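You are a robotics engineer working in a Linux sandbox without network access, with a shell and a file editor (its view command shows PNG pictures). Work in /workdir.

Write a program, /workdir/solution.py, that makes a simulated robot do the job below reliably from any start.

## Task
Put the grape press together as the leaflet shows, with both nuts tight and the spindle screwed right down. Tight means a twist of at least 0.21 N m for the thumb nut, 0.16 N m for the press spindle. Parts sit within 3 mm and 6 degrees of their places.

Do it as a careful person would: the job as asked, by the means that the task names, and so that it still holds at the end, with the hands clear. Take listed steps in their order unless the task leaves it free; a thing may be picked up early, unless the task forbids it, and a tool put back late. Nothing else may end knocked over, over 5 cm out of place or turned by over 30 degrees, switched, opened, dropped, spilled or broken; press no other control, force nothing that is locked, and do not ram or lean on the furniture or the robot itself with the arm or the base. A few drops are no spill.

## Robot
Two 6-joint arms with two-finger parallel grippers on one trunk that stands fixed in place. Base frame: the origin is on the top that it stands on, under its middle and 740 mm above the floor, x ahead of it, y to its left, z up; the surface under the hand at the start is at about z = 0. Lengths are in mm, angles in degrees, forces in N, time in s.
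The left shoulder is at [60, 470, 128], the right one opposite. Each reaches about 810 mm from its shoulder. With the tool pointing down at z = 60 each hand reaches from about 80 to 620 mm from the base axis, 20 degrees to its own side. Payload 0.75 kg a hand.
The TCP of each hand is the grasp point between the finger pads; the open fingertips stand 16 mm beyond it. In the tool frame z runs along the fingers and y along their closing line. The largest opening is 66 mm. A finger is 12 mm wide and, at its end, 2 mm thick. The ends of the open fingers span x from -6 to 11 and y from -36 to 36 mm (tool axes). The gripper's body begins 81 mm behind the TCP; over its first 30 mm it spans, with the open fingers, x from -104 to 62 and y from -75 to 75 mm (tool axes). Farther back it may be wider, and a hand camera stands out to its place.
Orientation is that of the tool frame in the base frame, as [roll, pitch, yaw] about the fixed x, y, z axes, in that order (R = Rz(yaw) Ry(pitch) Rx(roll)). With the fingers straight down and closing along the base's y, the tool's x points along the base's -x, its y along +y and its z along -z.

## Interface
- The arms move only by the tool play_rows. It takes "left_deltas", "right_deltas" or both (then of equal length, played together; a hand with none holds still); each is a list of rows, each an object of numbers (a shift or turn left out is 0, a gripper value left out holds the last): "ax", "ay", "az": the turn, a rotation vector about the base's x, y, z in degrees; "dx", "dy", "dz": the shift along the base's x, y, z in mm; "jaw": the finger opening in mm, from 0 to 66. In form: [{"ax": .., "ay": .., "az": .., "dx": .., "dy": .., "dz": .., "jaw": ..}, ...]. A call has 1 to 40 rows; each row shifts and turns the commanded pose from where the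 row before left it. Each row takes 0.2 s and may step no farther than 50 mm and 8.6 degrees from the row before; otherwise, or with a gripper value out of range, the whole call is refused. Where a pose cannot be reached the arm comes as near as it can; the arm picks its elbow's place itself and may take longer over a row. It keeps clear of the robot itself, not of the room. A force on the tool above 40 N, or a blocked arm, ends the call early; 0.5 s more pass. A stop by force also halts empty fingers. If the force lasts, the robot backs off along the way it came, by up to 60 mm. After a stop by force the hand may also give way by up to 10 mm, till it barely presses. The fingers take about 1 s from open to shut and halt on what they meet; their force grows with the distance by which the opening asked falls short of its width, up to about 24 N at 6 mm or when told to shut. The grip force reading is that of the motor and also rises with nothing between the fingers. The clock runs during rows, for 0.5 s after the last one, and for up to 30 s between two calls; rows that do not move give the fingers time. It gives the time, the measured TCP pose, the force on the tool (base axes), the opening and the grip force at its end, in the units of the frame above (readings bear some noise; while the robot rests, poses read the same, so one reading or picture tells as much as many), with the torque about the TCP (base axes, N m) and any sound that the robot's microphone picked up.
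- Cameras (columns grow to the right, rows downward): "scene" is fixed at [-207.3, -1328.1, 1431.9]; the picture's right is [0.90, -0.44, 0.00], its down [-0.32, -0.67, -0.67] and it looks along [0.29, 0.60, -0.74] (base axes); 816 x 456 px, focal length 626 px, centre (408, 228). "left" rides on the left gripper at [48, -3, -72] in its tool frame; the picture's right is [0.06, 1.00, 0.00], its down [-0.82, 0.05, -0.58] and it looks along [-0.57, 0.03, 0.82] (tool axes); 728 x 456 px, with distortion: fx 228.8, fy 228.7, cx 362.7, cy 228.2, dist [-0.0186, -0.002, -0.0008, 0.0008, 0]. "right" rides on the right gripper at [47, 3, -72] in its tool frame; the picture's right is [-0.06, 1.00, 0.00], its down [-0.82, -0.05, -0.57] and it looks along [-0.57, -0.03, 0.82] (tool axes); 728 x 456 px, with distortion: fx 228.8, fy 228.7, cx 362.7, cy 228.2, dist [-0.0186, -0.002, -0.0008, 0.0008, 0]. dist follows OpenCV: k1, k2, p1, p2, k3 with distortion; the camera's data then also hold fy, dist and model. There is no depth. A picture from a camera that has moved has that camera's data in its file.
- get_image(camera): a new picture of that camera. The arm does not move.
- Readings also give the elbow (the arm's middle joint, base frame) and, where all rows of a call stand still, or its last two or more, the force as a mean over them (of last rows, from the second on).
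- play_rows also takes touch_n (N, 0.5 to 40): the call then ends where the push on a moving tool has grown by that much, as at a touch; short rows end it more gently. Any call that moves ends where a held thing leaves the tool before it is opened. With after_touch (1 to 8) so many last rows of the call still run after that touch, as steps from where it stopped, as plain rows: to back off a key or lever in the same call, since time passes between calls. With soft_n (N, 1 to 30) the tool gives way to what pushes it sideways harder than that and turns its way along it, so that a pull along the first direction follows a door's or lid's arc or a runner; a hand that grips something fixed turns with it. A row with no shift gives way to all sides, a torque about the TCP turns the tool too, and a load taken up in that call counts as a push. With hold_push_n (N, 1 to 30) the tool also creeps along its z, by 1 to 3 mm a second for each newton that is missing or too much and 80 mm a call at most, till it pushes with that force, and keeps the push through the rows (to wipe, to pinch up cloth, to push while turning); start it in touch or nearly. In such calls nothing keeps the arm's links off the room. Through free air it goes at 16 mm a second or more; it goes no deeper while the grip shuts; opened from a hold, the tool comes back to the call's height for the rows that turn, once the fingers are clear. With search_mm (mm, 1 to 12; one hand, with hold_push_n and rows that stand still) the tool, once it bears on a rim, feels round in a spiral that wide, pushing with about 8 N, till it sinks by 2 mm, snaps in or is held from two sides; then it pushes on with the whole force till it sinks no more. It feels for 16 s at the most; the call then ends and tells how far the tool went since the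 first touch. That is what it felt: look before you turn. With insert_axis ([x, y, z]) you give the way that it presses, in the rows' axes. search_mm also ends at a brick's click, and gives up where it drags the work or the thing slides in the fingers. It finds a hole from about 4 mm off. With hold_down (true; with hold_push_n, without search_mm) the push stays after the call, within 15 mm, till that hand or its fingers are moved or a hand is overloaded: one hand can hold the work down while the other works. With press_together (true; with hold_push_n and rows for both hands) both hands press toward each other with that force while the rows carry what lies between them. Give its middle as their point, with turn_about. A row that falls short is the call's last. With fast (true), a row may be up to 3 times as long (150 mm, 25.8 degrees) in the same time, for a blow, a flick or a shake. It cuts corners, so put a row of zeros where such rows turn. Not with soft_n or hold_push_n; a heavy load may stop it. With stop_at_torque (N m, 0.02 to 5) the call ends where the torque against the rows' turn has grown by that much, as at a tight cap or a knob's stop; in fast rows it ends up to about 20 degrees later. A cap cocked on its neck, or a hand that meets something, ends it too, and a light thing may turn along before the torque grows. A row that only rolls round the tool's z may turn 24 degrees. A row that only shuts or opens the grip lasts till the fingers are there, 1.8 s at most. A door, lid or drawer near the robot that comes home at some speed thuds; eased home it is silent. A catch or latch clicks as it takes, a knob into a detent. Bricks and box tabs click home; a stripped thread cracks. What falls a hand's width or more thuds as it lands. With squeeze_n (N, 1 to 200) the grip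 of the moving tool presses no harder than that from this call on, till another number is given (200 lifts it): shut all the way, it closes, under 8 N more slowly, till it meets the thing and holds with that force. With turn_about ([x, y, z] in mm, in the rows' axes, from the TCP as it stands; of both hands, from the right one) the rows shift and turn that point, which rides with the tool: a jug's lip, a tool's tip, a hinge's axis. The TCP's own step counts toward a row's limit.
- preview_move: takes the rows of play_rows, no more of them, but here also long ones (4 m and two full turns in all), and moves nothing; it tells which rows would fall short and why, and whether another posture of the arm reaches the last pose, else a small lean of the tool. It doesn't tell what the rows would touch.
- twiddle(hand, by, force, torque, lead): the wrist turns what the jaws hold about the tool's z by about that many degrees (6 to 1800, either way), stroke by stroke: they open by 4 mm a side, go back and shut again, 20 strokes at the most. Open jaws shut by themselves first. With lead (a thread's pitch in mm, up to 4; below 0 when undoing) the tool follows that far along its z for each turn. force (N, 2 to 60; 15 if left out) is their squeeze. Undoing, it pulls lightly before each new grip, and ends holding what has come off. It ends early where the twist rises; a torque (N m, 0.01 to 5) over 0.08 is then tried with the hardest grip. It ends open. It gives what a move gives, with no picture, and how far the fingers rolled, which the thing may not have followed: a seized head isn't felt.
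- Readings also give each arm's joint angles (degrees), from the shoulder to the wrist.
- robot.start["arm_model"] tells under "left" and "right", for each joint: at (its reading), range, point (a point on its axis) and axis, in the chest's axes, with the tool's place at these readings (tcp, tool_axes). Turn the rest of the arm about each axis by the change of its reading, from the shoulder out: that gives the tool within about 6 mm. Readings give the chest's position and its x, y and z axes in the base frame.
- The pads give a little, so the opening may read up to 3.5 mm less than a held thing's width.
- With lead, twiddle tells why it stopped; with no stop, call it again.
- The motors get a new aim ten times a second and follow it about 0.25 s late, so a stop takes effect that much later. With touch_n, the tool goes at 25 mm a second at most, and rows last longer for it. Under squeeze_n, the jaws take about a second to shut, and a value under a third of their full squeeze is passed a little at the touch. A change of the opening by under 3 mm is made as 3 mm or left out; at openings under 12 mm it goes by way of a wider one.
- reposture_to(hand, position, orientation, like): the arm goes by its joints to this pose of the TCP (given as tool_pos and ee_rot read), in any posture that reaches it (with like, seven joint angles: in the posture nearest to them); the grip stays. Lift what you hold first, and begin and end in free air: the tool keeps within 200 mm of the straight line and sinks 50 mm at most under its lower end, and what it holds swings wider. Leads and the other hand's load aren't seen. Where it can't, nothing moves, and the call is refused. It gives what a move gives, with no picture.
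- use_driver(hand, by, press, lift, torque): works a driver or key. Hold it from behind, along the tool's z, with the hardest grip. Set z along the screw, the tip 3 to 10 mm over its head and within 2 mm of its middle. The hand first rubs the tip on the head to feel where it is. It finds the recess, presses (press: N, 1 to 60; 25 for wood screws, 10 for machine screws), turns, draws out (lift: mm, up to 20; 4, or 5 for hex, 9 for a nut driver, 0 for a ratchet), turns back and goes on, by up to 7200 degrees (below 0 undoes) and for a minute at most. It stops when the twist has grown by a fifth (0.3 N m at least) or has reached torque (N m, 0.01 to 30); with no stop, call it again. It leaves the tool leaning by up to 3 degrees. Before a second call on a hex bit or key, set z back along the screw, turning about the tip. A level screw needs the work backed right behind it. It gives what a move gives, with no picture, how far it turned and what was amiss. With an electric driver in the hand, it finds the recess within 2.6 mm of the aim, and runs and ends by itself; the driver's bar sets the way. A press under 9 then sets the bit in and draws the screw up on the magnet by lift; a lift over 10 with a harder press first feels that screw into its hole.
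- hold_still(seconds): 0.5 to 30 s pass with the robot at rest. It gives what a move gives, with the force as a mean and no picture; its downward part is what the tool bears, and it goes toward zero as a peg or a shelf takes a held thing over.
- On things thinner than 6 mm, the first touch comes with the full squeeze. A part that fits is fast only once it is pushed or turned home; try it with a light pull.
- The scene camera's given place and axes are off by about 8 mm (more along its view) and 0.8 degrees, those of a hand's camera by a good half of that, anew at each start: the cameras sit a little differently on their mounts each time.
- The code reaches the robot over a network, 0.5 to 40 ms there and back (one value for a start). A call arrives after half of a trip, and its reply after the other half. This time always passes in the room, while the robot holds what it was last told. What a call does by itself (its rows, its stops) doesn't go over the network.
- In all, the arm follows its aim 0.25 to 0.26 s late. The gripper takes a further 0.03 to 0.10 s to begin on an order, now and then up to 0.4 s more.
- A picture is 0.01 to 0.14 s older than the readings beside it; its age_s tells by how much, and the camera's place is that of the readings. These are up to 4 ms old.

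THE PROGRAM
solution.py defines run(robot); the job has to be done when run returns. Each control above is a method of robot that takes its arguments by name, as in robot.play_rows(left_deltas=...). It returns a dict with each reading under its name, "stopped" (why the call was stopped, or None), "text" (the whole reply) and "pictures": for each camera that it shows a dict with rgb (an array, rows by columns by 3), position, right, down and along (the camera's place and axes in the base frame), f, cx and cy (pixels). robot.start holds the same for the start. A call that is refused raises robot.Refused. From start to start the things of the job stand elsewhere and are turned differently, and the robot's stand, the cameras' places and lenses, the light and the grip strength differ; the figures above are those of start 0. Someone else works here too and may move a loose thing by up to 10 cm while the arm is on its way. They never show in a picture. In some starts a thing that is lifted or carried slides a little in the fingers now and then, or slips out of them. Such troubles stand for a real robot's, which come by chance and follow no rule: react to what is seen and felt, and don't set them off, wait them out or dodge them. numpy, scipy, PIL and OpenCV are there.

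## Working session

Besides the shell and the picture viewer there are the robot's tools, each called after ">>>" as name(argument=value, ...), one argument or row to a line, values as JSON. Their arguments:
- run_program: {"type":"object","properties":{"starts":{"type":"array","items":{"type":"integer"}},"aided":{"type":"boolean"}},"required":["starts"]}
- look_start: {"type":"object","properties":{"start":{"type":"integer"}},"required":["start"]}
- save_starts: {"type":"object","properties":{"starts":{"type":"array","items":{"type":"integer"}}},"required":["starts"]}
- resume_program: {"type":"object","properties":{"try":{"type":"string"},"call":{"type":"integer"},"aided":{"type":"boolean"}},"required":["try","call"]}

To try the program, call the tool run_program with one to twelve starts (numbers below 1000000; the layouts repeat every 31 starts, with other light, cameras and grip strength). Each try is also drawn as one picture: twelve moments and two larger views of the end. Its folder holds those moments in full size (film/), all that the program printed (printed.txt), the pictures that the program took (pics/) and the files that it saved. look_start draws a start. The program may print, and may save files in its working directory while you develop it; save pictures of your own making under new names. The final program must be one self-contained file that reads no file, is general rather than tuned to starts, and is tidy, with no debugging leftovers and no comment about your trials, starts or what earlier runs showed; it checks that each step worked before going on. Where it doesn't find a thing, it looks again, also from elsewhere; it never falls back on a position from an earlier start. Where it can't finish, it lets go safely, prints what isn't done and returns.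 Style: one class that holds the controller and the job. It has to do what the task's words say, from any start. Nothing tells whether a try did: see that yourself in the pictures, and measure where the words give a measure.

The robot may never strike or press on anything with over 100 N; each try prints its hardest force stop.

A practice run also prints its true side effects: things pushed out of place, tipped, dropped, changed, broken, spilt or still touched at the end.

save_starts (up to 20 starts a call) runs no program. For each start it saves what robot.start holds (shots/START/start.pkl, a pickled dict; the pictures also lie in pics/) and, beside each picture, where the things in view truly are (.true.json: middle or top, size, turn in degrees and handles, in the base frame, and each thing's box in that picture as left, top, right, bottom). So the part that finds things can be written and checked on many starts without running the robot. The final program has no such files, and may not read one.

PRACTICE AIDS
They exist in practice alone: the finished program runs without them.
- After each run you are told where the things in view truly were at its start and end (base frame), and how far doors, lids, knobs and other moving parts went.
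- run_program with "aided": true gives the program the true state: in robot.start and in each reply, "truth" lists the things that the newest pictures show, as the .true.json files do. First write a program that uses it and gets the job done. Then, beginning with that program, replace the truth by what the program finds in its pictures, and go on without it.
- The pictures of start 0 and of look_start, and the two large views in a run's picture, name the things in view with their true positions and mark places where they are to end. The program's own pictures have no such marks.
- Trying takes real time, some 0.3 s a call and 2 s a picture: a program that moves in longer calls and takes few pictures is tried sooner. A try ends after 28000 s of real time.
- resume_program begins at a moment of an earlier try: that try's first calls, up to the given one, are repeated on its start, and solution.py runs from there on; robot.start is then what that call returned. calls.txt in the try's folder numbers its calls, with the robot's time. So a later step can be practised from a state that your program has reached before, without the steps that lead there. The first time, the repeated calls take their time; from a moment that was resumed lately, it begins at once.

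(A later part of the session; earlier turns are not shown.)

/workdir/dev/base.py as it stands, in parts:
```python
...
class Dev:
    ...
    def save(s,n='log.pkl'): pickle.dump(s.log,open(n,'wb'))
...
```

>>> run_program(
  starts=[12,2,11],
  aided=true,
)

```text
start 12: the program ran to its end; ended at 245 s after 118 calls; force stops 0; side effects: none; picture: runs/054_start12/film.png
truly, at the start (base frame, mm): grape press pan middle [340.0, -76.0, 94.0], turned -5.0 degrees; drain board middle [364.0, -360.0, 17.0], turned 109.0 degrees; oak stave middle [174.0, 215.0, 51.0], turned -93.0 degrees; oak stave middle [172.0, 169.0, 51.0], turned -93.0 degrees; oak stave middle [170.0, 123.0, 51.0], turned -93.0 degrees; oak stave middle [228.0, 213.0, 51.0], turned -93.0 degrees; oak stave middle [226.0, 167.0, 51.0], turned -93.0 degrees; oak stave middle [224.0, 121.0, 51.0], turned -93.0 degrees; oak stave middle [161.0, -269.0, 51.0], turned -79.0 degrees; oak stave middle [169.0, -315.0, 51.0], turned -79.0 degrees; oak stave middle [178.0, -360.0, 51.0], turned -79.0 degrees; oak stave middle [214.0, -259.0, 51.0], turned -79.0 degrees; oak stave middle [223.0, -305.0, 51.0], turned -79.0 degrees; oak stave middle [231.0, -350.0, 51.0], turned -79.0 degrees; basket hoop middle [420.0, 195.0, 9.0], turned -102.0 degrees; pressing plate middle [520.0, -512.0, 43.0], turned 85.0 degrees
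truly, at the end (base frame, mm): grape press pan middle [340.0, -76.0, 94.0], turned -5.0 degrees; drain board middle [364.0, -360.0, 17.0], turned 109.0 degrees; oak stave middle [174.0, 215.0, 51.0], turned -93.0 degrees; oak stave middle [172.0, 169.0, 51.0], turned -93.0 degrees; oak stave middle [170.0, 123.0, 51.0], turned -93.0 degrees; oak stave middle [228.0, 213.0, 51.0], turned -93.0 degrees; oak stave middle [226.0, 167.0, 51.0], turned -93.0 degrees; oak stave middle [224.0, 121.0, 51.0], turned -93.0 degrees; oak stave middle [161.0, -269.0, 51.0], turned -79.0 degrees; oak stave middle [169.0, -315.0, 51.0], turned -79.0 degrees; oak stave middle [178.0, -360.0, 51.0], turned -79.0 degrees; oak stave middle [214.0, -259.0, 51.0], turned -79.0 degrees; oak stave middle [223.0, -305.0, 51.0], turned -79.0 degrees; oak stave middle [231.0, -350.0, 51.0], turned -79.0 degrees; basket hoop middle [478.0, 245.0, 9.0], turned -105.0 degrees; pressing plate middle [520.0, -512.0, 43.0], turned 85.0 degrees

start 2: the program ran to its end; ended at 273 s after 137 calls; force stops 0; side effects: none; picture: runs/054_start2/film.png
truly, at the start (base frame, mm): grape press pan middle [287.0, 41.0, 94.0], turned -175.0 degrees; drain board middle [399.0, -166.0, 17.0], turned -97.0 degrees; oak stave middle [203.0, 314.0, 51.0], turned -75.0 degrees; oak stave middle [216.0, 269.0, 51.0], turned -75.0 degrees; oak stave middle [228.0, 225.0, 51.0], turned -75.0 degrees; oak stave middle [256.0, 328.0, 51.0], turned -75.0 degrees; oak stave middle [268.0, 284.0, 51.0], turned -75.0 degrees; oak stave middle [280.0, 239.0, 51.0], turned -75.0 degrees; oak stave middle [245.0, -195.0, 51.0], turned -90.0 degrees; oak stave middle [245.0, -241.0,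 51.0], turned -90.0 degrees; oak stave middle [245.0, -287.0, 51.0], turned -90.0 degrees; oak stave middle [299.0, -195.0, 51.0], turned -90.0 degrees; oak stave middle [299.0, -241.0, 51.0], turned -90.0 degrees; oak stave middle [299.0, -287.0, 51.0], turned -90.0 degrees; basket hoop middle [451.0, 320.0, 9.0], turned 88.0 degrees; pressing plate middle [492.0, -361.0, 43.0], turned -104.0 degrees
truly, at the end (base frame, mm): grape press pan middle [287.0, 41.0, 94.0], turned -175.0 degrees; drain board middle [399.0, -166.0, 17.0], turned -97.0 degrees; oak stave middle [203.0, 314.0, 51.0], turned -75.0 degrees; oak stave middle [216.0, 269.0, 51.0], turned -75.0 degrees; oak stave middle [228.0, 225.0, 51.0], turned -75.0 degrees; oak stave middle [256.0, 328.0, 51.0], turned -75.0 degrees; oak stave middle [268.0, 284.0, 51.0], turned -75.0 degrees; oak stave middle [280.0, 239.0, 51.0], turned -75.0 degrees; oak stave middle [245.0, -195.0, 51.0], turned -90.0 degrees; oak stave middle [245.0, -241.0, 51.0], turned -90.0 degrees; oak stave middle [245.0, -287.0, 51.0], turned -90.0 degrees; oak stave middle [299.0, -195.0, 51.0], turned -90.0 degrees; oak stave middle [299.0, -241.0, 51.0], turned -90.0 degrees; oak stave middle [299.0, -287.0, 51.0], turned -90.0 degrees; basket hoop middle [451.0, 320.0, 9.0], turned 88.0 degrees; pressing plate middle [492.0, -361.0, 43.0], turned -104.0 degrees
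Fitted: 1 x beam.
Setback: no plan.
Setback: no plan.
Setback: no plan.
Setback: no plan.
Setback: no plan.
Setback: no plan.
FAILED 137 RuntimeError('a step was tried too often')

start 11: the program ran to its end; ended at 440 s after 228 calls; force stops 0; side effects: none; picture: runs/054_start11/film.png
truly, at the start (base frame, mm): grape press pan middle [332.0, 87.0, 94.0], turned 172.0 degrees; drain board middle [466.0, -165.0, 17.0], turned 31.0 degrees; oak stave middle [307.0, 372.0, 51.0], turned -90.0 degrees; oak stave middle [307.0, 326.0, 51.0], turned -90.0 degrees; oak stave middle [308.0, 280.0, 51.0], turned -90.0 degrees; oak stave middle [361.0, 373.0, 51.0], turned -90.0 degrees; oak stave middle [361.0, 327.0, 51.0], turned -90.0 degrees; oak stave middle [362.0, 281.0, 51.0], turned -90.0 degrees; oak stave middle [182.0, -124.0, 51.0], turned -76.0 degrees; oak stave middle [193.0, -169.0, 51.0], turned -76.0 degrees; oak stave middle [204.0, -213.0, 51.0], turned -76.0 degrees; oak stave middle [234.0, -111.0, 51.0], turned -76.0 degrees; oak stave middle [245.0, -156.0, 51.0], turned -76.0 degrees; oak stave middle [256.0, -200.0, 51.0], turned -76.0 degrees; basket hoop middle [488.0, 322.0, 9.0], turned -175.0 degrees; pressing plate middle [648.0, -259.0, 43.0], turned 18.0 degrees
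truly, at the end (base frame, mm): grape press pan middle [332.0, 88.0, 94.0], turned 172.0 degrees; drain board middle [466.0, -165.0, 17.0], turned 31.0 degrees; oak stave middle [307.0, 372.0, 51.0], turned -90.0 degrees; oak stave middle [307.0, 326.0, 51.0], turned -90.0 degrees; oak stave middle [308.0, 280.0, 51.0], turned -90.0 degrees; oak stave middle [361.0, 373.0, 51.0], turned -90.0 degrees; oak stave middle [361.0, 327.0, 51.0], turned -90.0 degrees; oak stave middle [362.0, 281.0, 51.0], turned -90.0 degrees; oak stave middle [182.0, -124.0, 51.0], turned -76.0 degrees; oak stave middle [193.0, -169.0, 51.0], turned -76.0 degrees; oak stave middle [204.0, -213.0, 51.0], turned -76.0 degrees; oak stave middle [234.0, -111.0, 51.0], turned -76.0 degrees; oak stave middle [245.0, -156.0, 51.0], turned -76.0 degrees; oak stave middle [256.0, -200.0, 51.0], turned -76.0 degrees; basket hoop middle [488.0, 322.0, 9.0], turned -175.0 degrees; pressing plate middle [648.0, -259.0, 43.0], turned 18.0 degrees
Setback: the arm was stopped on its way.
Setback: the beam does not sit in its place.
Setback: no grasp takes the beam to its place.
Setback: no grasp takes the beam to its place.
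Setback: no grasp takes the beam to its place.
Setback: no grasp takes the beam to its place.
FAILED 228 RuntimeError('a step was tried too often')
```

```bash
cd /workdir/runs; for s in 12 2 11; do echo "=== $s"; grep -v "^thing\|    fit\|^  File\|^    \|^Traceback\|^$" 054_start$s/log.txt | cut -c1-190 | grep -v " height \|line_up" | tail -n +3 | head -42; done
```

```text
=== 12
== stock call 79 t=187 cpu=75
79 pick thumb nut left at [  8.9 179.8  -1.6] w 30 tilt 48 cost 17.3 to [-18. 213.   0.]
91   gap 26.8
93   sight True grip change [-0.9  0.2 -0.9  0.  -0.3 -0. ] on base  tilt 0.3
== corner call 97 t=212 cpu=76
97 pick thumb nut left at [-18. 213.   0.] w 30 tilt 48 cost 19.1 to [290. 130.   0.]
110   gap 26.8
112   sight True grip change [-1.   0.2 -0.6 -0.2 -0.3  0.3] on base  tilt 0.2
== out call 118 t=245 cpu=80
== end call 118 t=245 cpu=80
=== 2
== stock call 79 t=189 cpu=71
79 pick beam left at [378.3 448.6   0.9] w 32 tilt 1 cost 0.9 to [281.5  29.6 150. ]
93   gap 31.7
95   sight True grip change [ 0.7  0.1  0.1  0.4  0.1 -0.2] on base [  0.2   1.  208.8   0.8  -0.2  -0. ] tilt 0.8
97   sight True grip change [ 0.6  0.2  0.3  0.1  0.  -0.1] on base [ -0.   -0.5 193.7  -0.8  -0.2  -0. ] tilt 0.8
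99   rub down
110   rubbed True
== beam call 116 t=245 cpu=72
!! Fitted: 1 x beam.
116 pick thumb nut left at [207.7 532.7  -1.6] w 30 tilt 36 cost 4.4 to [201.3 539.   15. ]
126   gap 27.1
128   sight True grip change [ 0.5  0.1 -0.4 -0.4  0.2  0.4] on base  tilt 89.4
== rim call 132 t=271 cpu=74
!! Setback: no plan.
132 RECOVER
== trouble call 132 t=271 cpu=75
== recovered call 133 t=271 cpu=75
!! Setback: no plan.
133 RECOVER
== trouble call 133 t=271 cpu=75
== recovered call 134 t=271 cpu=75
!! Setback: no plan.
134 RECOVER
== trouble call 134 t=271 cpu=76
== recovered call 135 t=271 cpu=76
!! Setback: no plan.
135 RECOVER
== trouble call 135 t=271 cpu=76
== recovered call 136 t=271 cpu=76
!! Setback: no plan.
136 RECOVER
== trouble call 136 t=271 cpu=77
== recovered call 137 t=271 cpu=77
!! Setback: no plan.
RuntimeError: a step was tried too often
!! FAILED 137 RuntimeError('a step was tried too often')
== end call 137 t=271 cpu=77
=== 11
== stock call 79 t=186 cpu=75
79 pick beam left at [408.2 582.   -2.1] w 32 tilt 0 cost 0.4 to [327.3  76.2 150. ]
91   gap 31.6
92 play_rows stopped in row 7 (left hand): the held thing left the tool; the commanded pose is now the  | stopped in row 7 (left hand): the held thing left the tool; the commanded pose is no
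!! Setback: the arm was stopped on its way.
92 RECOVER
== trouble call 92 t=204 cpu=75
94 reposture_to  | 
== recovered call 103 t=223 cpu=80
103 pick beam left at [434.1 580.2   0.4] w 32 tilt 10 cost 1.1 to [327.3  76.2 150. ]
123   gap 27.9
125   sight True grip change [ 0.  0.  0. -0. -0.  0.] on base [ -9.5   1.3 213.4   0.2   0.3   0.1] tilt 0.3
127   sight True grip change [ 0.7 -0.1  0.1  0.1 -0.8  0.1] on base [ -0.   -1.1 195.6  -0.2   0.9   0. ] tilt 0.9
133   rub down
152   rubbed True
152   rub up
168   rubbed True
169   sight True grip change [ 0.7 -0.1  0.1  0.1 -0.8  0.1] on base [  7.8   8.4 198.2   0.4   0.7  -1.3] tilt 0.8
178   sight True grip change [ 0.7 -0.1  0.1  0.1 -0.8  0.1] on base [  0.6  -0.1 193.1   0.    0.   -1.2] tilt 0.1
182   rub down
201   rubbed True
!! Setback: the beam does not sit in its place.
218 RECOVER
== trouble call 218 t=420 cpu=93
== recovered call 225 t=431 cpu=101
!! Setback: no grasp takes the beam to its place.
225 RECOVER
== trouble call 225 t=431 cpu=101
== recovered call 226 t=431 cpu=102
!! Setback: no grasp takes the beam to its place.
226 RECOVER
== trouble call 226 t=431 cpu=102
== recovered call 227 t=431 cpu=102
!! Setback: no grasp takes the beam to its place.
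227 RECOVER
== trouble call 227 t=431 cpu=102
== recovered call 228 t=431 cpu=102
!! Setback: no grasp takes the beam to its place.
RuntimeError: a step was tried too often
!! FAILED 228 RuntimeError('a step was tried too often')
== end call 228 t=431 cpu=102
```

View /workdir/runs/054_start11/film.png

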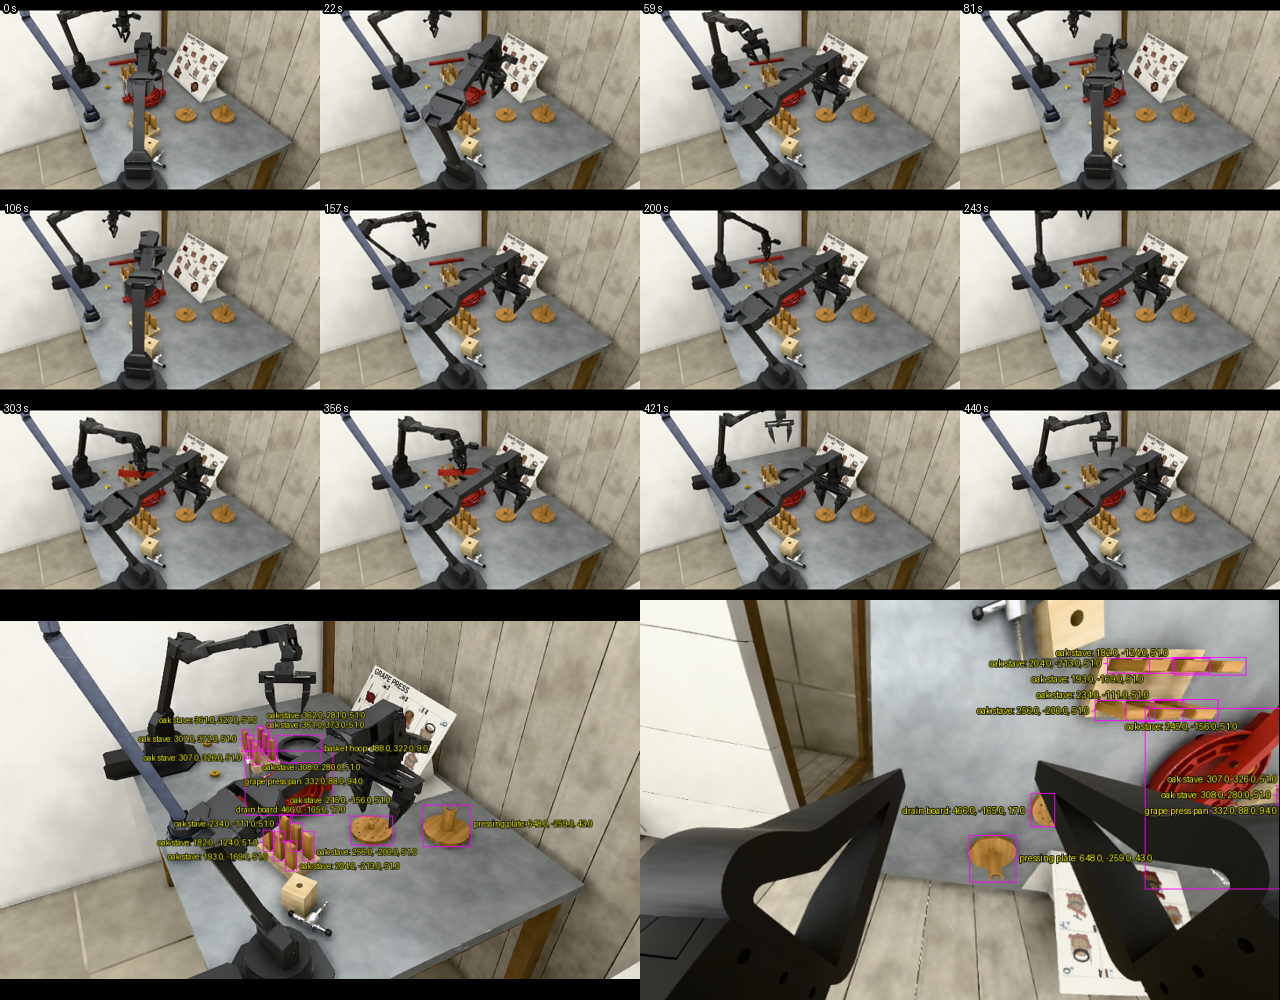

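```bash
cd /workdir; cat src/final.sh; ls src; wc -l src/*.py; grep -n "def holds" -A22 src/*.py | head -60; grep -n "def sight" -A60 src/*.py | head -110
```

```text
#!/bin/bash
cd /workdir/src
cat [a-j]_*.py > ../solution.py
printf '\n\ndef run(robot):\n    Assembler(robot).do_job()\n' >> ../solution.py
python -m py_compile ../solution.py
a_geo.py
b_shape.py
build.sh
c_parts.py
d_see.py
e_hand.py
f_move.py
final.sh
fix1024.txt
g_look.py
h_handle.py
i_screw.py
j_job.py
s0.py
s1.py
s2.py
s3.py
s4.py
s5.py
s6.py
s7.py
s8.py
x_dev.py
x_prev.py
x_survey.py
   179 src/a_geo.py
   115 src/b_shape.py
   111 src/c_parts.py
   316 src/d_see.py
   140 src/e_hand.py
   233 src/f_move.py
   216 src/g_look.py
   471 src/h_handle.py
   157 src/i_screw.py
   300 src/j_job.py
     5 src/s0.py
     7 src/s1.py
     6 src/s2.py
    22 src/s3.py
    14 src/s4.py
    15 src/s5.py
    51 src/s6.py
    36 src/s7.py
    24 src/s8.py
   111 src/x_dev.py
    14 src/x_prev.py
    65 src/x_survey.py
  2608 total
src/h_handle.py:209:    def holds(self, arm):
src/h_handle.py-210-        return arm.width - 5.5 < arm.gap < arm.width + 4
src/h_handle.py-211-
src/h_handle.py-212-    def pick(self, plan):
src/h_handle.py-213-        arm, thing = plan.arm, plan.thing
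src/h_handle.py-214-        thing.tried.append(plan.key)
src/h_handle.py-215-        thing.rest, thing.pose = thing.rest @ plan.turn, (expected := thing.pose @ plan.turn)
src/h_handle.py-216-        for _ in range(2):
src/h_handle.py-217-            if not self.inspect(arm, thing, thing.pose @ plan.hold):
src/h_handle.py-218-                self.search(thing)
src/h_handle.py-219-            if apart(thing.pose, expected) > 15 or length(twist(inverse(expected) @ thing.pose)[3:]) > 12:
src/h_handle.py-220-                raise Setback(f"the {thing.name} has moved")
src/h_handle.py-221-            self.approach(arm, thing, plan.hold, plan.width)
src/h_handle.py-222-            if self.last_look(arm, thing):
src/h_handle.py-223-                break
src/h_handle.py-224-        before = self.reach_round(arm, thing, plan.hold)
src/h_handle.py-225-        off = twist(shift(*-PAD) @ inverse(self.tool(arm)) @ thing.pose @ plan.hold @ shift(*PAD))
src/h_handle.py-226-        arm.width = plan.width
src/h_handle.py-227-        self.relax(arm)
src/h_handle.py-228-        self.set_jaw(arm, 0)
src/h_handle.py-229-        if not self.holds(arm):
src/h_handle.py-230-            self.set_jaw(arm, min(plan.width + 10, WIDE))
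src/h_handle.py-231-            self.glide(arm, before)
src/d_see.py:311:def sighting(view, result):
src/d_see.py-312-    """A fit as the thing's pose in the camera frame, with the matrix that weighs a miss of it."""
src/d_see.py-313-    seen = inverse(view.pose) @ result.pose
src/d_see.py-314-    wobble = np.array([twist(inverse(seen) @ frame(w[:3], w[3:]) @ seen) for w in np.diag([0.5] * 3 + [0.1] * 3)])
src/d_see.py-315-    doubt = np.linalg.inv(result.information + 1e-4 * np.eye(6)) + wobble.T @ wobble
src/d_see.py-316-    return seen, np.linalg.cholesky(np.linalg.inv(doubt)).T
--
src/h_handle.py:285:    def sight(self, arm, base):
src/h_handle.py-286-        """Sees how the held thing sits in the fingers and where its base is; tells whether the base was seen."""
src/h_handle.py-287-        if not self.holds(arm):
src/h_handle.py-288-            raise Setback(f"the {arm.held.name} slipped out of the fingers")
src/h_handle.py-289-        view, thing, watcher = self.view(self.snap(arm)), arm.held, self.other(arm)
src/h_handle.py-290-        part = self.in_hand(arm, view)
src/h_handle.py-291-        if thing.shape is SPINDLE and base is self.pan and not part.match:   # beside its hole it would sink just as freely
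src/h_handle.py-292-            raise Setback("the spindle has turned in the fingers")
src/h_handle.py-293-        thing.pose = part.pose
src/h_handle.py-294-        own = base and (self.behold_base(view, base, thing, 3, 4) or self.behold_base(view, base, thing, 10, 20))
src/h_handle.py-295-        if own:
src/h_handle.py-296-            self.relocate(base, own.pose)
src/h_handle.py-297-        if base and watcher.watching:
src/h_handle.py-298-            view, hand = self.view(self.snap(watcher)), self.other_arm(watcher)
src/h_handle.py-299-            if again := self.behold_base(view, base, thing, 12, 12, hand):
src/h_handle.py-300-                own = own or Record(pose=base.pose, frame=base.pose, doubt=np.diag(np.square((6, 6, 4, 1, 1, 1))))
src/h_handle.py-301-                change = again.pose @ inverse(base.pose)
src/h_handle.py-302-                seen = best_fit(view, thing.shape, change @ thing.pose, (7, 7, 7, 3, 8, 3), 24,
src/h_handle.py-303-                                placed(change, self.solids([thing]) + hand), inverse(arm.grip) @ shift(*PAD))
src/h_handle.py-304-                if seen.match > 0.5:
src/h_handle.py-305-                    thing.pose, pose = fused(part, own, seen, again, view.eye)
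src/h_handle.py-306-                    arm.first_grip = inverse(self.tool(arm)) @ thing.pose
src/h_handle.py-307-                    self.relocate(base, pose)
src/h_handle.py-308-        arm.grip = inverse(self.tool(arm)) @ thing.pose
src/h_handle.py-309-        return base is None or own is not None
src/h_handle.py-310-
src/h_handle.py-311-    def dip_per_mm(self, arm):
src/h_handle.py-312-        return np.degrees(1 / apart(self.tool(arm) @ arm.grip, SHOULDER[arm.side]))
src/h_handle.py-313-
src/h_handle.py-314-    def line_up(self, arm, joints):
src/h_handle.py-315-        """Gets the held thing a few mm over where these joints have it, so that the shoulder alone can dip it there.
src/h_handle.py-316-
src/h_handle.py-317-        Gives the joints at the end of that dip."""
src/h_handle.py-318-        tip = arm.grip[:3, 3]
src/h_handle.py-319-        for attempt in range(12):
src/h_handle.py-320-            goal = self.spare_wrist(arm, joints, tip, 1.0 if attempt < 3 else 2.5)
src/h_handle.py-321-            dipped, hover = arm.joints.copy(), goal.copy()
src/h_handle.py-322-            dipped[1], height = goal[1], (goal[1] - arm.joints[1]) / self.dip_per_mm(arm)
src/h_handle.py-323-            miss = apart(self.tool(arm, dipped) @ arm.grip, self.tool(arm, goal) @ arm.grip)
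src/h_handle.py-324-            if (goal[3:] == arm.joints[3:]).all() and miss < 0.45 + 0.04 * attempt and 1 < height < 14:
src/h_handle.py-325-                break
src/h_handle.py-326-            hover[1] = arm.joints[1] if 3 < height < 12 else goal[1] - 7 * self.dip_per_mm(arm)
src/h_handle.py-327-            self.play(arm, [hover], learn=True)
src/h_handle.py-328-        return goal
src/h_handle.py-329-
src/h_handle.py-330-    def dip(self, arm, angle):
src/h_handle.py-331-        """Turns the shoulder alone."""
src/h_handle.py-332-        goal = arm.joints.copy()
src/h_handle.py-333-        goal[1] = angle
src/h_handle.py-334-        return self.play(arm, np.linspace(arm.joints, goal, 5)[1:])
src/h_handle.py-335-
src/h_handle.py-336-    def height_over(self, arm, place):
src/h_handle.py-337-        return (self.tool(arm) @ arm.grip)[2, 3] - seat_of(place)[2, 3]
src/h_handle.py-338-
src/h_handle.py-339-    def lift_off(self, arm, place):
src/h_handle.py-340-        """Raises the held thing till it is clear over the brink of a place, so that it drags nothing along."""
src/h_handle.py-341-        for _ in range(4):
src/h_handle.py-342-            if (gap := self.height_over(arm, place) - place.depth) > 5:
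src/h_handle.py-343-                break
src/h_handle.py-344-            self.dip(arm, arm.joints[1] - (10 - min(gap, 2)) * self.dip_per_mm(arm))
src/h_handle.py-345-
--
src/h_handle.py:356:    def sight_in(self, arm, place, stray):
src/h_handle.py-357-        """Lines the held thing up by sight, this far beside its seat; gives the joints that have it at the brink."""
src/h_handle.py-358-        for _ in range(3):
src/h_handle.py-359-            before, hides = self.tool(arm), arm.held.shape is NUT
src/h_handle.py-360-            if hides:
src/h_handle.py-361-                self.peek(arm, place)
src/h_handle.py-362-            else:
src/h_handle.py-363-                self.sight(arm, place.base)
src/h_handle.py-364-            goal = self.line_up(arm, self.carrying(arm, shift(*stray) @ seat_of(place), place.depth))
src/h_handle.py-365-            change = twist(inverse(before @ arm.grip) @ self.tool(arm) @ arm.grip)
src/h_handle.py-366-            if (hides or length(change[:2]) < 4) and length(change[3:]) < 2 + 2 * hides:
src/h_handle.py-367-                break
src/h_handle.py-368-        return goal
src/h_handle.py-369-
src/h_handle.py-370-    def stir(self, arm, place, goal):
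src/h_handle.py-371-        """Leads the held thing slowly down or up to this height while it wags to and fro, so that its holes find
src/h_handle.py-372-        their studs and do not jam there. Tells whether it got there."""
src/h_handle.py-373-        scale, centre = self.dip_per_mm(arm), np.where(np.isin(range(6), (1, 2, 3)), arm.aim, self.idle_aim(arm, arm.joints))
src/h_handle.py-374-        climb_per_degree = (self.tool(arm, arm.joints + np.eye(6)[4]) - self.tool(arm))[2] @ arm.grip[:, 3]
src/h_handle.py-375-        ahead, roll = 0.2 + min(0.9, 0.8 / abs(climb_per_degree)), 1.6 * (arm.held.shape is BEAM)
src/h_handle.py-376-        led = height = self.height_over(arm, place)
src/h_handle.py-377-        way = np.sign(goal - height)
src/h_handle.py-378-        for cycle in range(40):
src/h_handle.py-379-            inside, behind = place.depth - height, max(way * (led - height), 0)
src/h_handle.py-380-            if way * (height - goal) > 0 or behind > (14 if way > 0 else 7 if inside < 5 else 5):
src/h_handle.py-381-                break
src/h_handle.py-382-            step = way * (3 if way > 0 else np.interp(inside, (-5, -3, 3, 6, 12, 14), (2, 0.9, 0.9, 1.2, 1.2, 3)))
src/h_handle.py-383-            shares = np.linspace(0, 1, 9)[1:, None]
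src/h_handle.py-384-            wags = np.sin(2 * np.pi * (cycle + shares) / (1, 1, 1, 1, 2.5, 0.7))
src/h_handle.py-385-            sizes = (min(5 + 1.5 * behind, 14) * scale, 0, 0, 0, ahead, roll * np.clip(inside / 3, 1, 2))
src/h_handle.py-386-            self.send(arm, centre + wags * sizes - shares * np.eye(6)[1] * step * scale)
src/h_handle.py-387-            centre[1], led, height = centre[1] - step * scale, led + step, self.height_over(arm, place)
src/h_handle.py-388-        self.relax(arm)
src/h_handle.py-389-        return way * (height - goal) > 0
src/h_handle.py-390-
src/h_handle.py-391-    def slip_over(self, arm, place):
src/h_handle.py-392-        """Works a nut or the beam down its studs, or else off them again; tells whether it is down.
src/h_handle.py-393-
src/h_handle.py-394-        The beam may tip far down over one stud alone, and a nut may only slide up in the fingers."""
src/h_handle.py-395-        on = place.depth - (20 if arm.held.shape is BEAM else 6.5)
src/h_handle.py-396-        if down := self.stir(arm, place, on):
```

```bash
cd /workdir; cat runs/054_start11/printed.txt | cut -c1-220 | tail -70; ls runs/054_start11 | head -80 | tr '\n' ' '
```

```text
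Setback: the arm was stopped on its way.
Setback: the beam does not sit in its place.
Setback: no grasp takes the beam to its place.
Setback: no grasp takes the beam to its place.
Setback: no grasp takes the beam to its place.
Setback: no grasp takes the beam to its place.
FAILED 228 RuntimeError('a step was tried too often')
calls.txt film film.png joints.pkl log.txt meta.pkl pics printed.txt scene219.png scene226.png scene227.png scene228.png scene93.png solution.py state103.pkl state218.pkl state225.pkl state226.pkl state227.pkl state228.pkl state79.pkl state92.pkl trace.txt v10.png v101.png v103.png v105.png v107.png v109.png v111.png v113.png v118.png v12.png v125.png v127.png v14.png v169.png v17.png v178.png v19.png v207.png v21.png v210.png v212.png v215.png v218.png v221.png v223.png v225.png v23.png v26.png v28.png v30.png v32.png v34.png v36.png v38.png v40.png v43.png v45.png v47.png v49.png v51.png v53.png v55.png v57.png v59.png v62.png v64.png v66.png v68.png v70.png v73.png v75.png v77.png v79.png v8.png v82.png v85.png v97.png 
```

```bash
cd /workdir; cut -c1-200 runs/054_start11/log.txt | sed -n '1,400p' | grep -n -i -E "pick|gap|grip|setback|plan|match|found" | tail -50; sed -n 226,284p src/h_handle.py; python -c "
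from PIL import Image
ims=[Image.open(f'runs/054_start11/{n}.png').convert('RGB').resize((728,456)) for n in ('v97','v105','v113','v127','v178','v225')]
W=Image.new('RGB',(728*2,456*3))
for i,m in enumerate(ims): W.paste(m,((i%2)*728,(i//2)*456))
W.save('tmp/b11.png')"
```

```text
79:151   height 14.6 of 38.0 off [-5.3 -8.4] F [-5.6, 2.0, -7.1] gap 27.9 q [-59.4  86.9 -53. ]
81:152   height 14.7 of 38.0 off [-5.8 -8.7] F [2.1, -2.9, -2.3] gap 27.9 q [-59.5  87.1 -53.2]
82:152   height 14.7 of 38.0 off [-5.8 -8.7] F [2.1, -2.9, -2.3] gap 27.9 q [-59.5  87.1 -53.2]
84:152   height 14.7 of 38.0 off [-5.8 -8.7] F [2.1, -2.9, -2.3] gap 27.9 q [-59.5  87.1 -53.2]
85:153   height 14.0 of 38.0 off [-11.2  -8.2] F [-1.9, -1.7, -4.2] gap 27.9 q [-59.9  88.  -52.1]
86:154   height 14.7 of 38.0 off [ -7. -13.] F [-3.5, 3.7, -8.9] gap 27.9 q [-59.8  86.2 -55.4]
87:155   height 15.6 of 38.0 off [-13.1  -9.9] F [-0.6, -6.9, -6.5] gap 27.9 q [-60.   88.1 -51.1]
88:156   height 16.4 of 38.0 off [ -7.8 -12.8] F [5.5, -12.8, -1.6] gap 27.9 q [-59.8  86.5 -55.5]
89:157   height 17.3 of 38.0 off [ -7.2 -10.9] F [5.4, -12.4, -4.5] gap 27.9 q [-59.6  86.5 -51. ]
90:158   height 19.5 of 38.0 off [-11.1  -6.7] F [0.1, -4.6, -5.6] gap 27.9 q [-59.8  88.  -53.5]
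91:159   height 23.6 of 38.0 off [ -5.7 -11.8] F [6.2, -12.0, -0.3] gap 27.9 q [-59.7  86.  -53.5]
92:160   height 25.8 of 38.0 off [-8.2 -5.2] F [3.1, -5.9, -4.8] gap 27.9 q [-59.4  87.9 -51.3]
93:161   height 30.1 of 38.0 off [ -7.4 -10.5] F [6.3, -12.8, -0.5] gap 27.9 q [-59.7  86.4 -55.6]
94:162   height 33.0 of 38.0 off [-8.6 -8.6] F [4.1, -7.2, -4.5] gap 27.9 q [-59.7  87.  -50.3]
95:163   height 36.1 of 38.0 off [-10.1  -4.7] F [5.0, -10.7, -3.2] gap 27.9 q [-59.6  87.5 -55.1]
96:164   height 38.6 of 38.0 off [-6.3 -9.2] F [4.9, -8.5, -3.6] gap 27.9 q [-59.5  86.4 -51.8]
97:165   height 40.6 of 38.0 off [-9.7 -3.7] F [2.8, -6.4, -4.6] gap 27.9 q [-59.6  87.9 -53.5]
98:166   height 43.9 of 38.0 off [-7.9 -7.1] F [2.4, -5.2, -4.7] gap 27.9 q [-59.6  86.8 -53.4]
99:167   height 47.1 of 38.0 off [-8.8 -7.3] F [5.0, -9.8, -2.9] gap 27.9 q [-59.7  86.8 -52.2]
101:168   height 48.3 of 38.0 off [-8.9 -7. ] F [3.7, -4.1, 0.0] gap 27.9 q [-59.7  86.9 -52.1]
102:168   height 48.3 of 38.0 off [-8.9 -7. ] F [3.7, -4.1, 0.0] gap 27.9 q [-59.7  86.9 -52.1]
106:169   sight True grip change [ 0.7 -0.1  0.1  0.1 -0.8  0.1] on base [  7.8   8.4 198.2   0.4   0.7  -1.3] tilt 0.8
112:178   sight True grip change [ 0.7 -0.1  0.1  0.1 -0.8  0.1] on base [  0.6  -0.1 193.1   0.    0.   -1.2] tilt 0.1
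116:182   height 40.6 of 38.0 off [-0.9 -0. ] F [-2.8, -0.7, -3.6] gap 28.2 q [-58.3  86.5 -51.5]
117:183   height 39.3 of 38.0 off [-4.7  1. ] F [-3.0, 0.0, -2.4] gap 27.9 q [-58.7  87.3 -50.7]
118:184   height 38.3 of 38.0 off [-0.2 -3.9] F [-2.2, 1.2, -3.3] gap 27.9 q [-58.6  85.6 -52.8]
119:185   height 36.0 of 38.0 off [-5.1  2. ] F [-5.3, 5.2, -6.4] gap 27.9 q [-58.7  87.5 -50.3]
120:186   height 36.0 of 38.0 off [-2.  -2.2] F [-6.8, 5.6, -5.4] gap 27.9 q [-58.6  86.2 -52.4]
121:187   height 35.7 of 38.0 off [ 0.8 -0.5] F [0.7, -1.8, -0.1] gap 27.9 q [-58.3  86.2 -51. ]
122:188   height 34.7 of 38.0 off [-3.3  0.8] F [-0.6, -0.4, -1.8] gap 27.9 q [-58.6  87.1 -51. ]
123:189   height 33.1 of 38.0 off [ 1.4 -2.8] F [-3.9, 5.9, -5.1] gap 27.9 q [-58.3  85.5 -52.1]
124:190   height 31.6 of 38.0 off [-3.5  0.8] F [-5.5, 6.3, -6.1] gap 27.9 q [-58.6  87.2 -50.3]
125:191   height 32.1 of 38.0 off [-2.9 -4.4] F [-1.3, -1.0, -0.1] gap 27.9 q [-58.8  86.  -53.4]
126:192   height 31.4 of 38.0 off [ 1.5 -2. ] F [1.4, -3.1, 4.1] gap 27.9 q [-58.4  86.  -50. ]
127:193   height 31.2 of 38.0 off [-1.1 -0. ] F [2.7, -3.1, 3.1] gap 28.2 q [-58.6  86.7 -52.5]
128:194   height 31.0 of 38.0 off [ 2.8 -3.5] F [-5.5, 7.4, -2.8] gap 27.9 q [-58.3  85.5 -49.9]
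129:195   height 30.8 of 38.0 off [-0.2  0.2] F [1.7, -3.2, 2.7] gap 28.2 q [-58.5  86.8 -50.9]
130:196   height 30.7 of 38.0 off [-1.5 -3.5] F [-6.7, 6.8, 1.1] gap 27.9 q [-58.6  86.3 -52. ]
131:197   height 26.0 of 38.0 off [-0.6 -3.6] F [-3.5, 0.9, -3.6] gap 27.9 q [-58.6  86.  -49.9]
132:198   height 23.5 of 38.0 off [-6.9 -2. ] F [-4.8, 0.4, -0.6] gap 28.2 q [-59.1  87.3 -52.7]
133:199   height 21.0 of 38.0 off [ 3.1 -4.4] F [-0.6, 0.1, -0.3] gap 27.9 q [-58.2  85.4 -48.9]
134:200   height 17.6 of 38.0 off [-4.1 -2. ] F [-5.0, 5.1, -6.4] gap 28.2 q [-58.8  87.1 -52.2]
136:201   height 17.7 of 38.0 off [-4.1 -2.1] F [1.3, -4.0, -1.5] gap 28.2 q [-58.8  87.1 -52.3]
137:202   height -4.8 of 38.0 off [-5.8 -1.8] F [5.8, -13.3, 0.7] gap 27.9 q [-58.7  78.4 -54.4]
158:!! Setback: the beam does not sit in its place.
201:!! Setback: no grasp takes the beam to its place.
205:!! Setback: no grasp takes the beam to its place.
209:!! Setback: no grasp takes the beam to its place.
213:!! Setback: no grasp takes the beam to its place.
225:    raise Setback("a step was tried too often")
        arm.width = plan.width
        self.relax(arm)
        self.set_jaw(arm, 0)
        if not self.holds(arm):
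            self.set_jaw(arm, min(plan.width + 10, WIDE))
            self.glide(arm, before)
            self.search(thing)
            raise Setback(f"the grip on the {thing.name} failed")
        rise = self.headroom(thing, thing.pose, self.sunk(thing))
        off *= (1, 0, 1, thing.shape is SPINDLE, 1, 0)
        arm.grip = arm.first_grip = shift(*PAD) @ frame(off[:3], off[3:]) @ shift(*-PAD) @ inverse(plan.hold)
        arm.held, thing.base = thing, None
        start = self.tool(arm) @ arm.grip
        if not self.glide(arm, self.carrying(arm, start, rise, rise / 4), 9):
            raise Setback(f"the {thing.name} did not come free")
        self.lift_off(arm, target(None, start, rise + (5 if self.laden(arm) else -10)))

    def release(self, arm):
        thing = arm.held
        thing.pose = self.tool(arm) @ arm.grip
        self.relax(arm)
        self.set_jaw(arm, arm.width + 8)
        arm.held = None
        self.glide(arm, self.backed_off(arm, self.tool(arm), thing), 8)

    # ------------------------------------------------------------ putting a part in its place

    def carrying(self, arm, pose, height, give=3.0):
        """The joints that have the held thing so high over this pose."""
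        joints = self.posture(arm, shift(z=height) @ pose @ inverse(arm.grip), give, arm.grip[:3, 3])
        if joints is None:
            raise Setback(f"the place for the {arm.held.name} is out of reach")
        return joints

    def in_hand(self, arm, view):
        """Fits the held thing in the hand's own picture."""
        tool, thing = self.tool(arm), arm.held
        spread = np.array((2, 0.8, 1.5, 5 if thing.name in ("spindle", "hoop") else 1.5, 3, 1.5))
        pivot, others = inverse(arm.first_grip) @ shift(*PAD), self.solids([thing])
        result = best_fit(view, thing.shape, tool @ arm.first_grip, spread, 4, others, pivot)
        if result.match < 0.62:
            slid = best_fit(view, thing.shape, tool @ arm.grip, spread * (3, 1, 4, 2, 3, 1), 25, others, pivot)
            if slid.match > result.match + 0.1:
                result, arm.first_grip = slid, inverse(tool) @ slid.pose
        if result.match < 0.35:
            result = Record(pose=tool @ arm.grip, frame=tool @ arm.grip @ pivot, doubt=np.diag(np.square(2 * spread)), match=0)
        return result

    def behold_base(self, view, base, thing, doubt, tries, others=()):
        """Fits the base that a held thing is over. For a nut the stud is fitted too, as the whole press places it too roughly."""
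        result = self.behold(view, base, doubt, tries, others)
        if thing.shape is NUT:
            end = about(2, 180 * (carry(inverse(base.pose), thing.pose[:3, 3])[0] < 0))
            stud = best_fit(view, STUD, (result or base).pose @ end, (2.5, 2.5, 1, 0.3, 0.3, 0.7), 12,
                            [*placed(thing.pose, NUT.solids), *others], shift(POST_RADIUS, 0, STUD_TOP), 0.8)
            if stud.match > 0.55 and stud.share > 0.4:
                result, stud.pose = stud, stud.pose @ end
        return result
```

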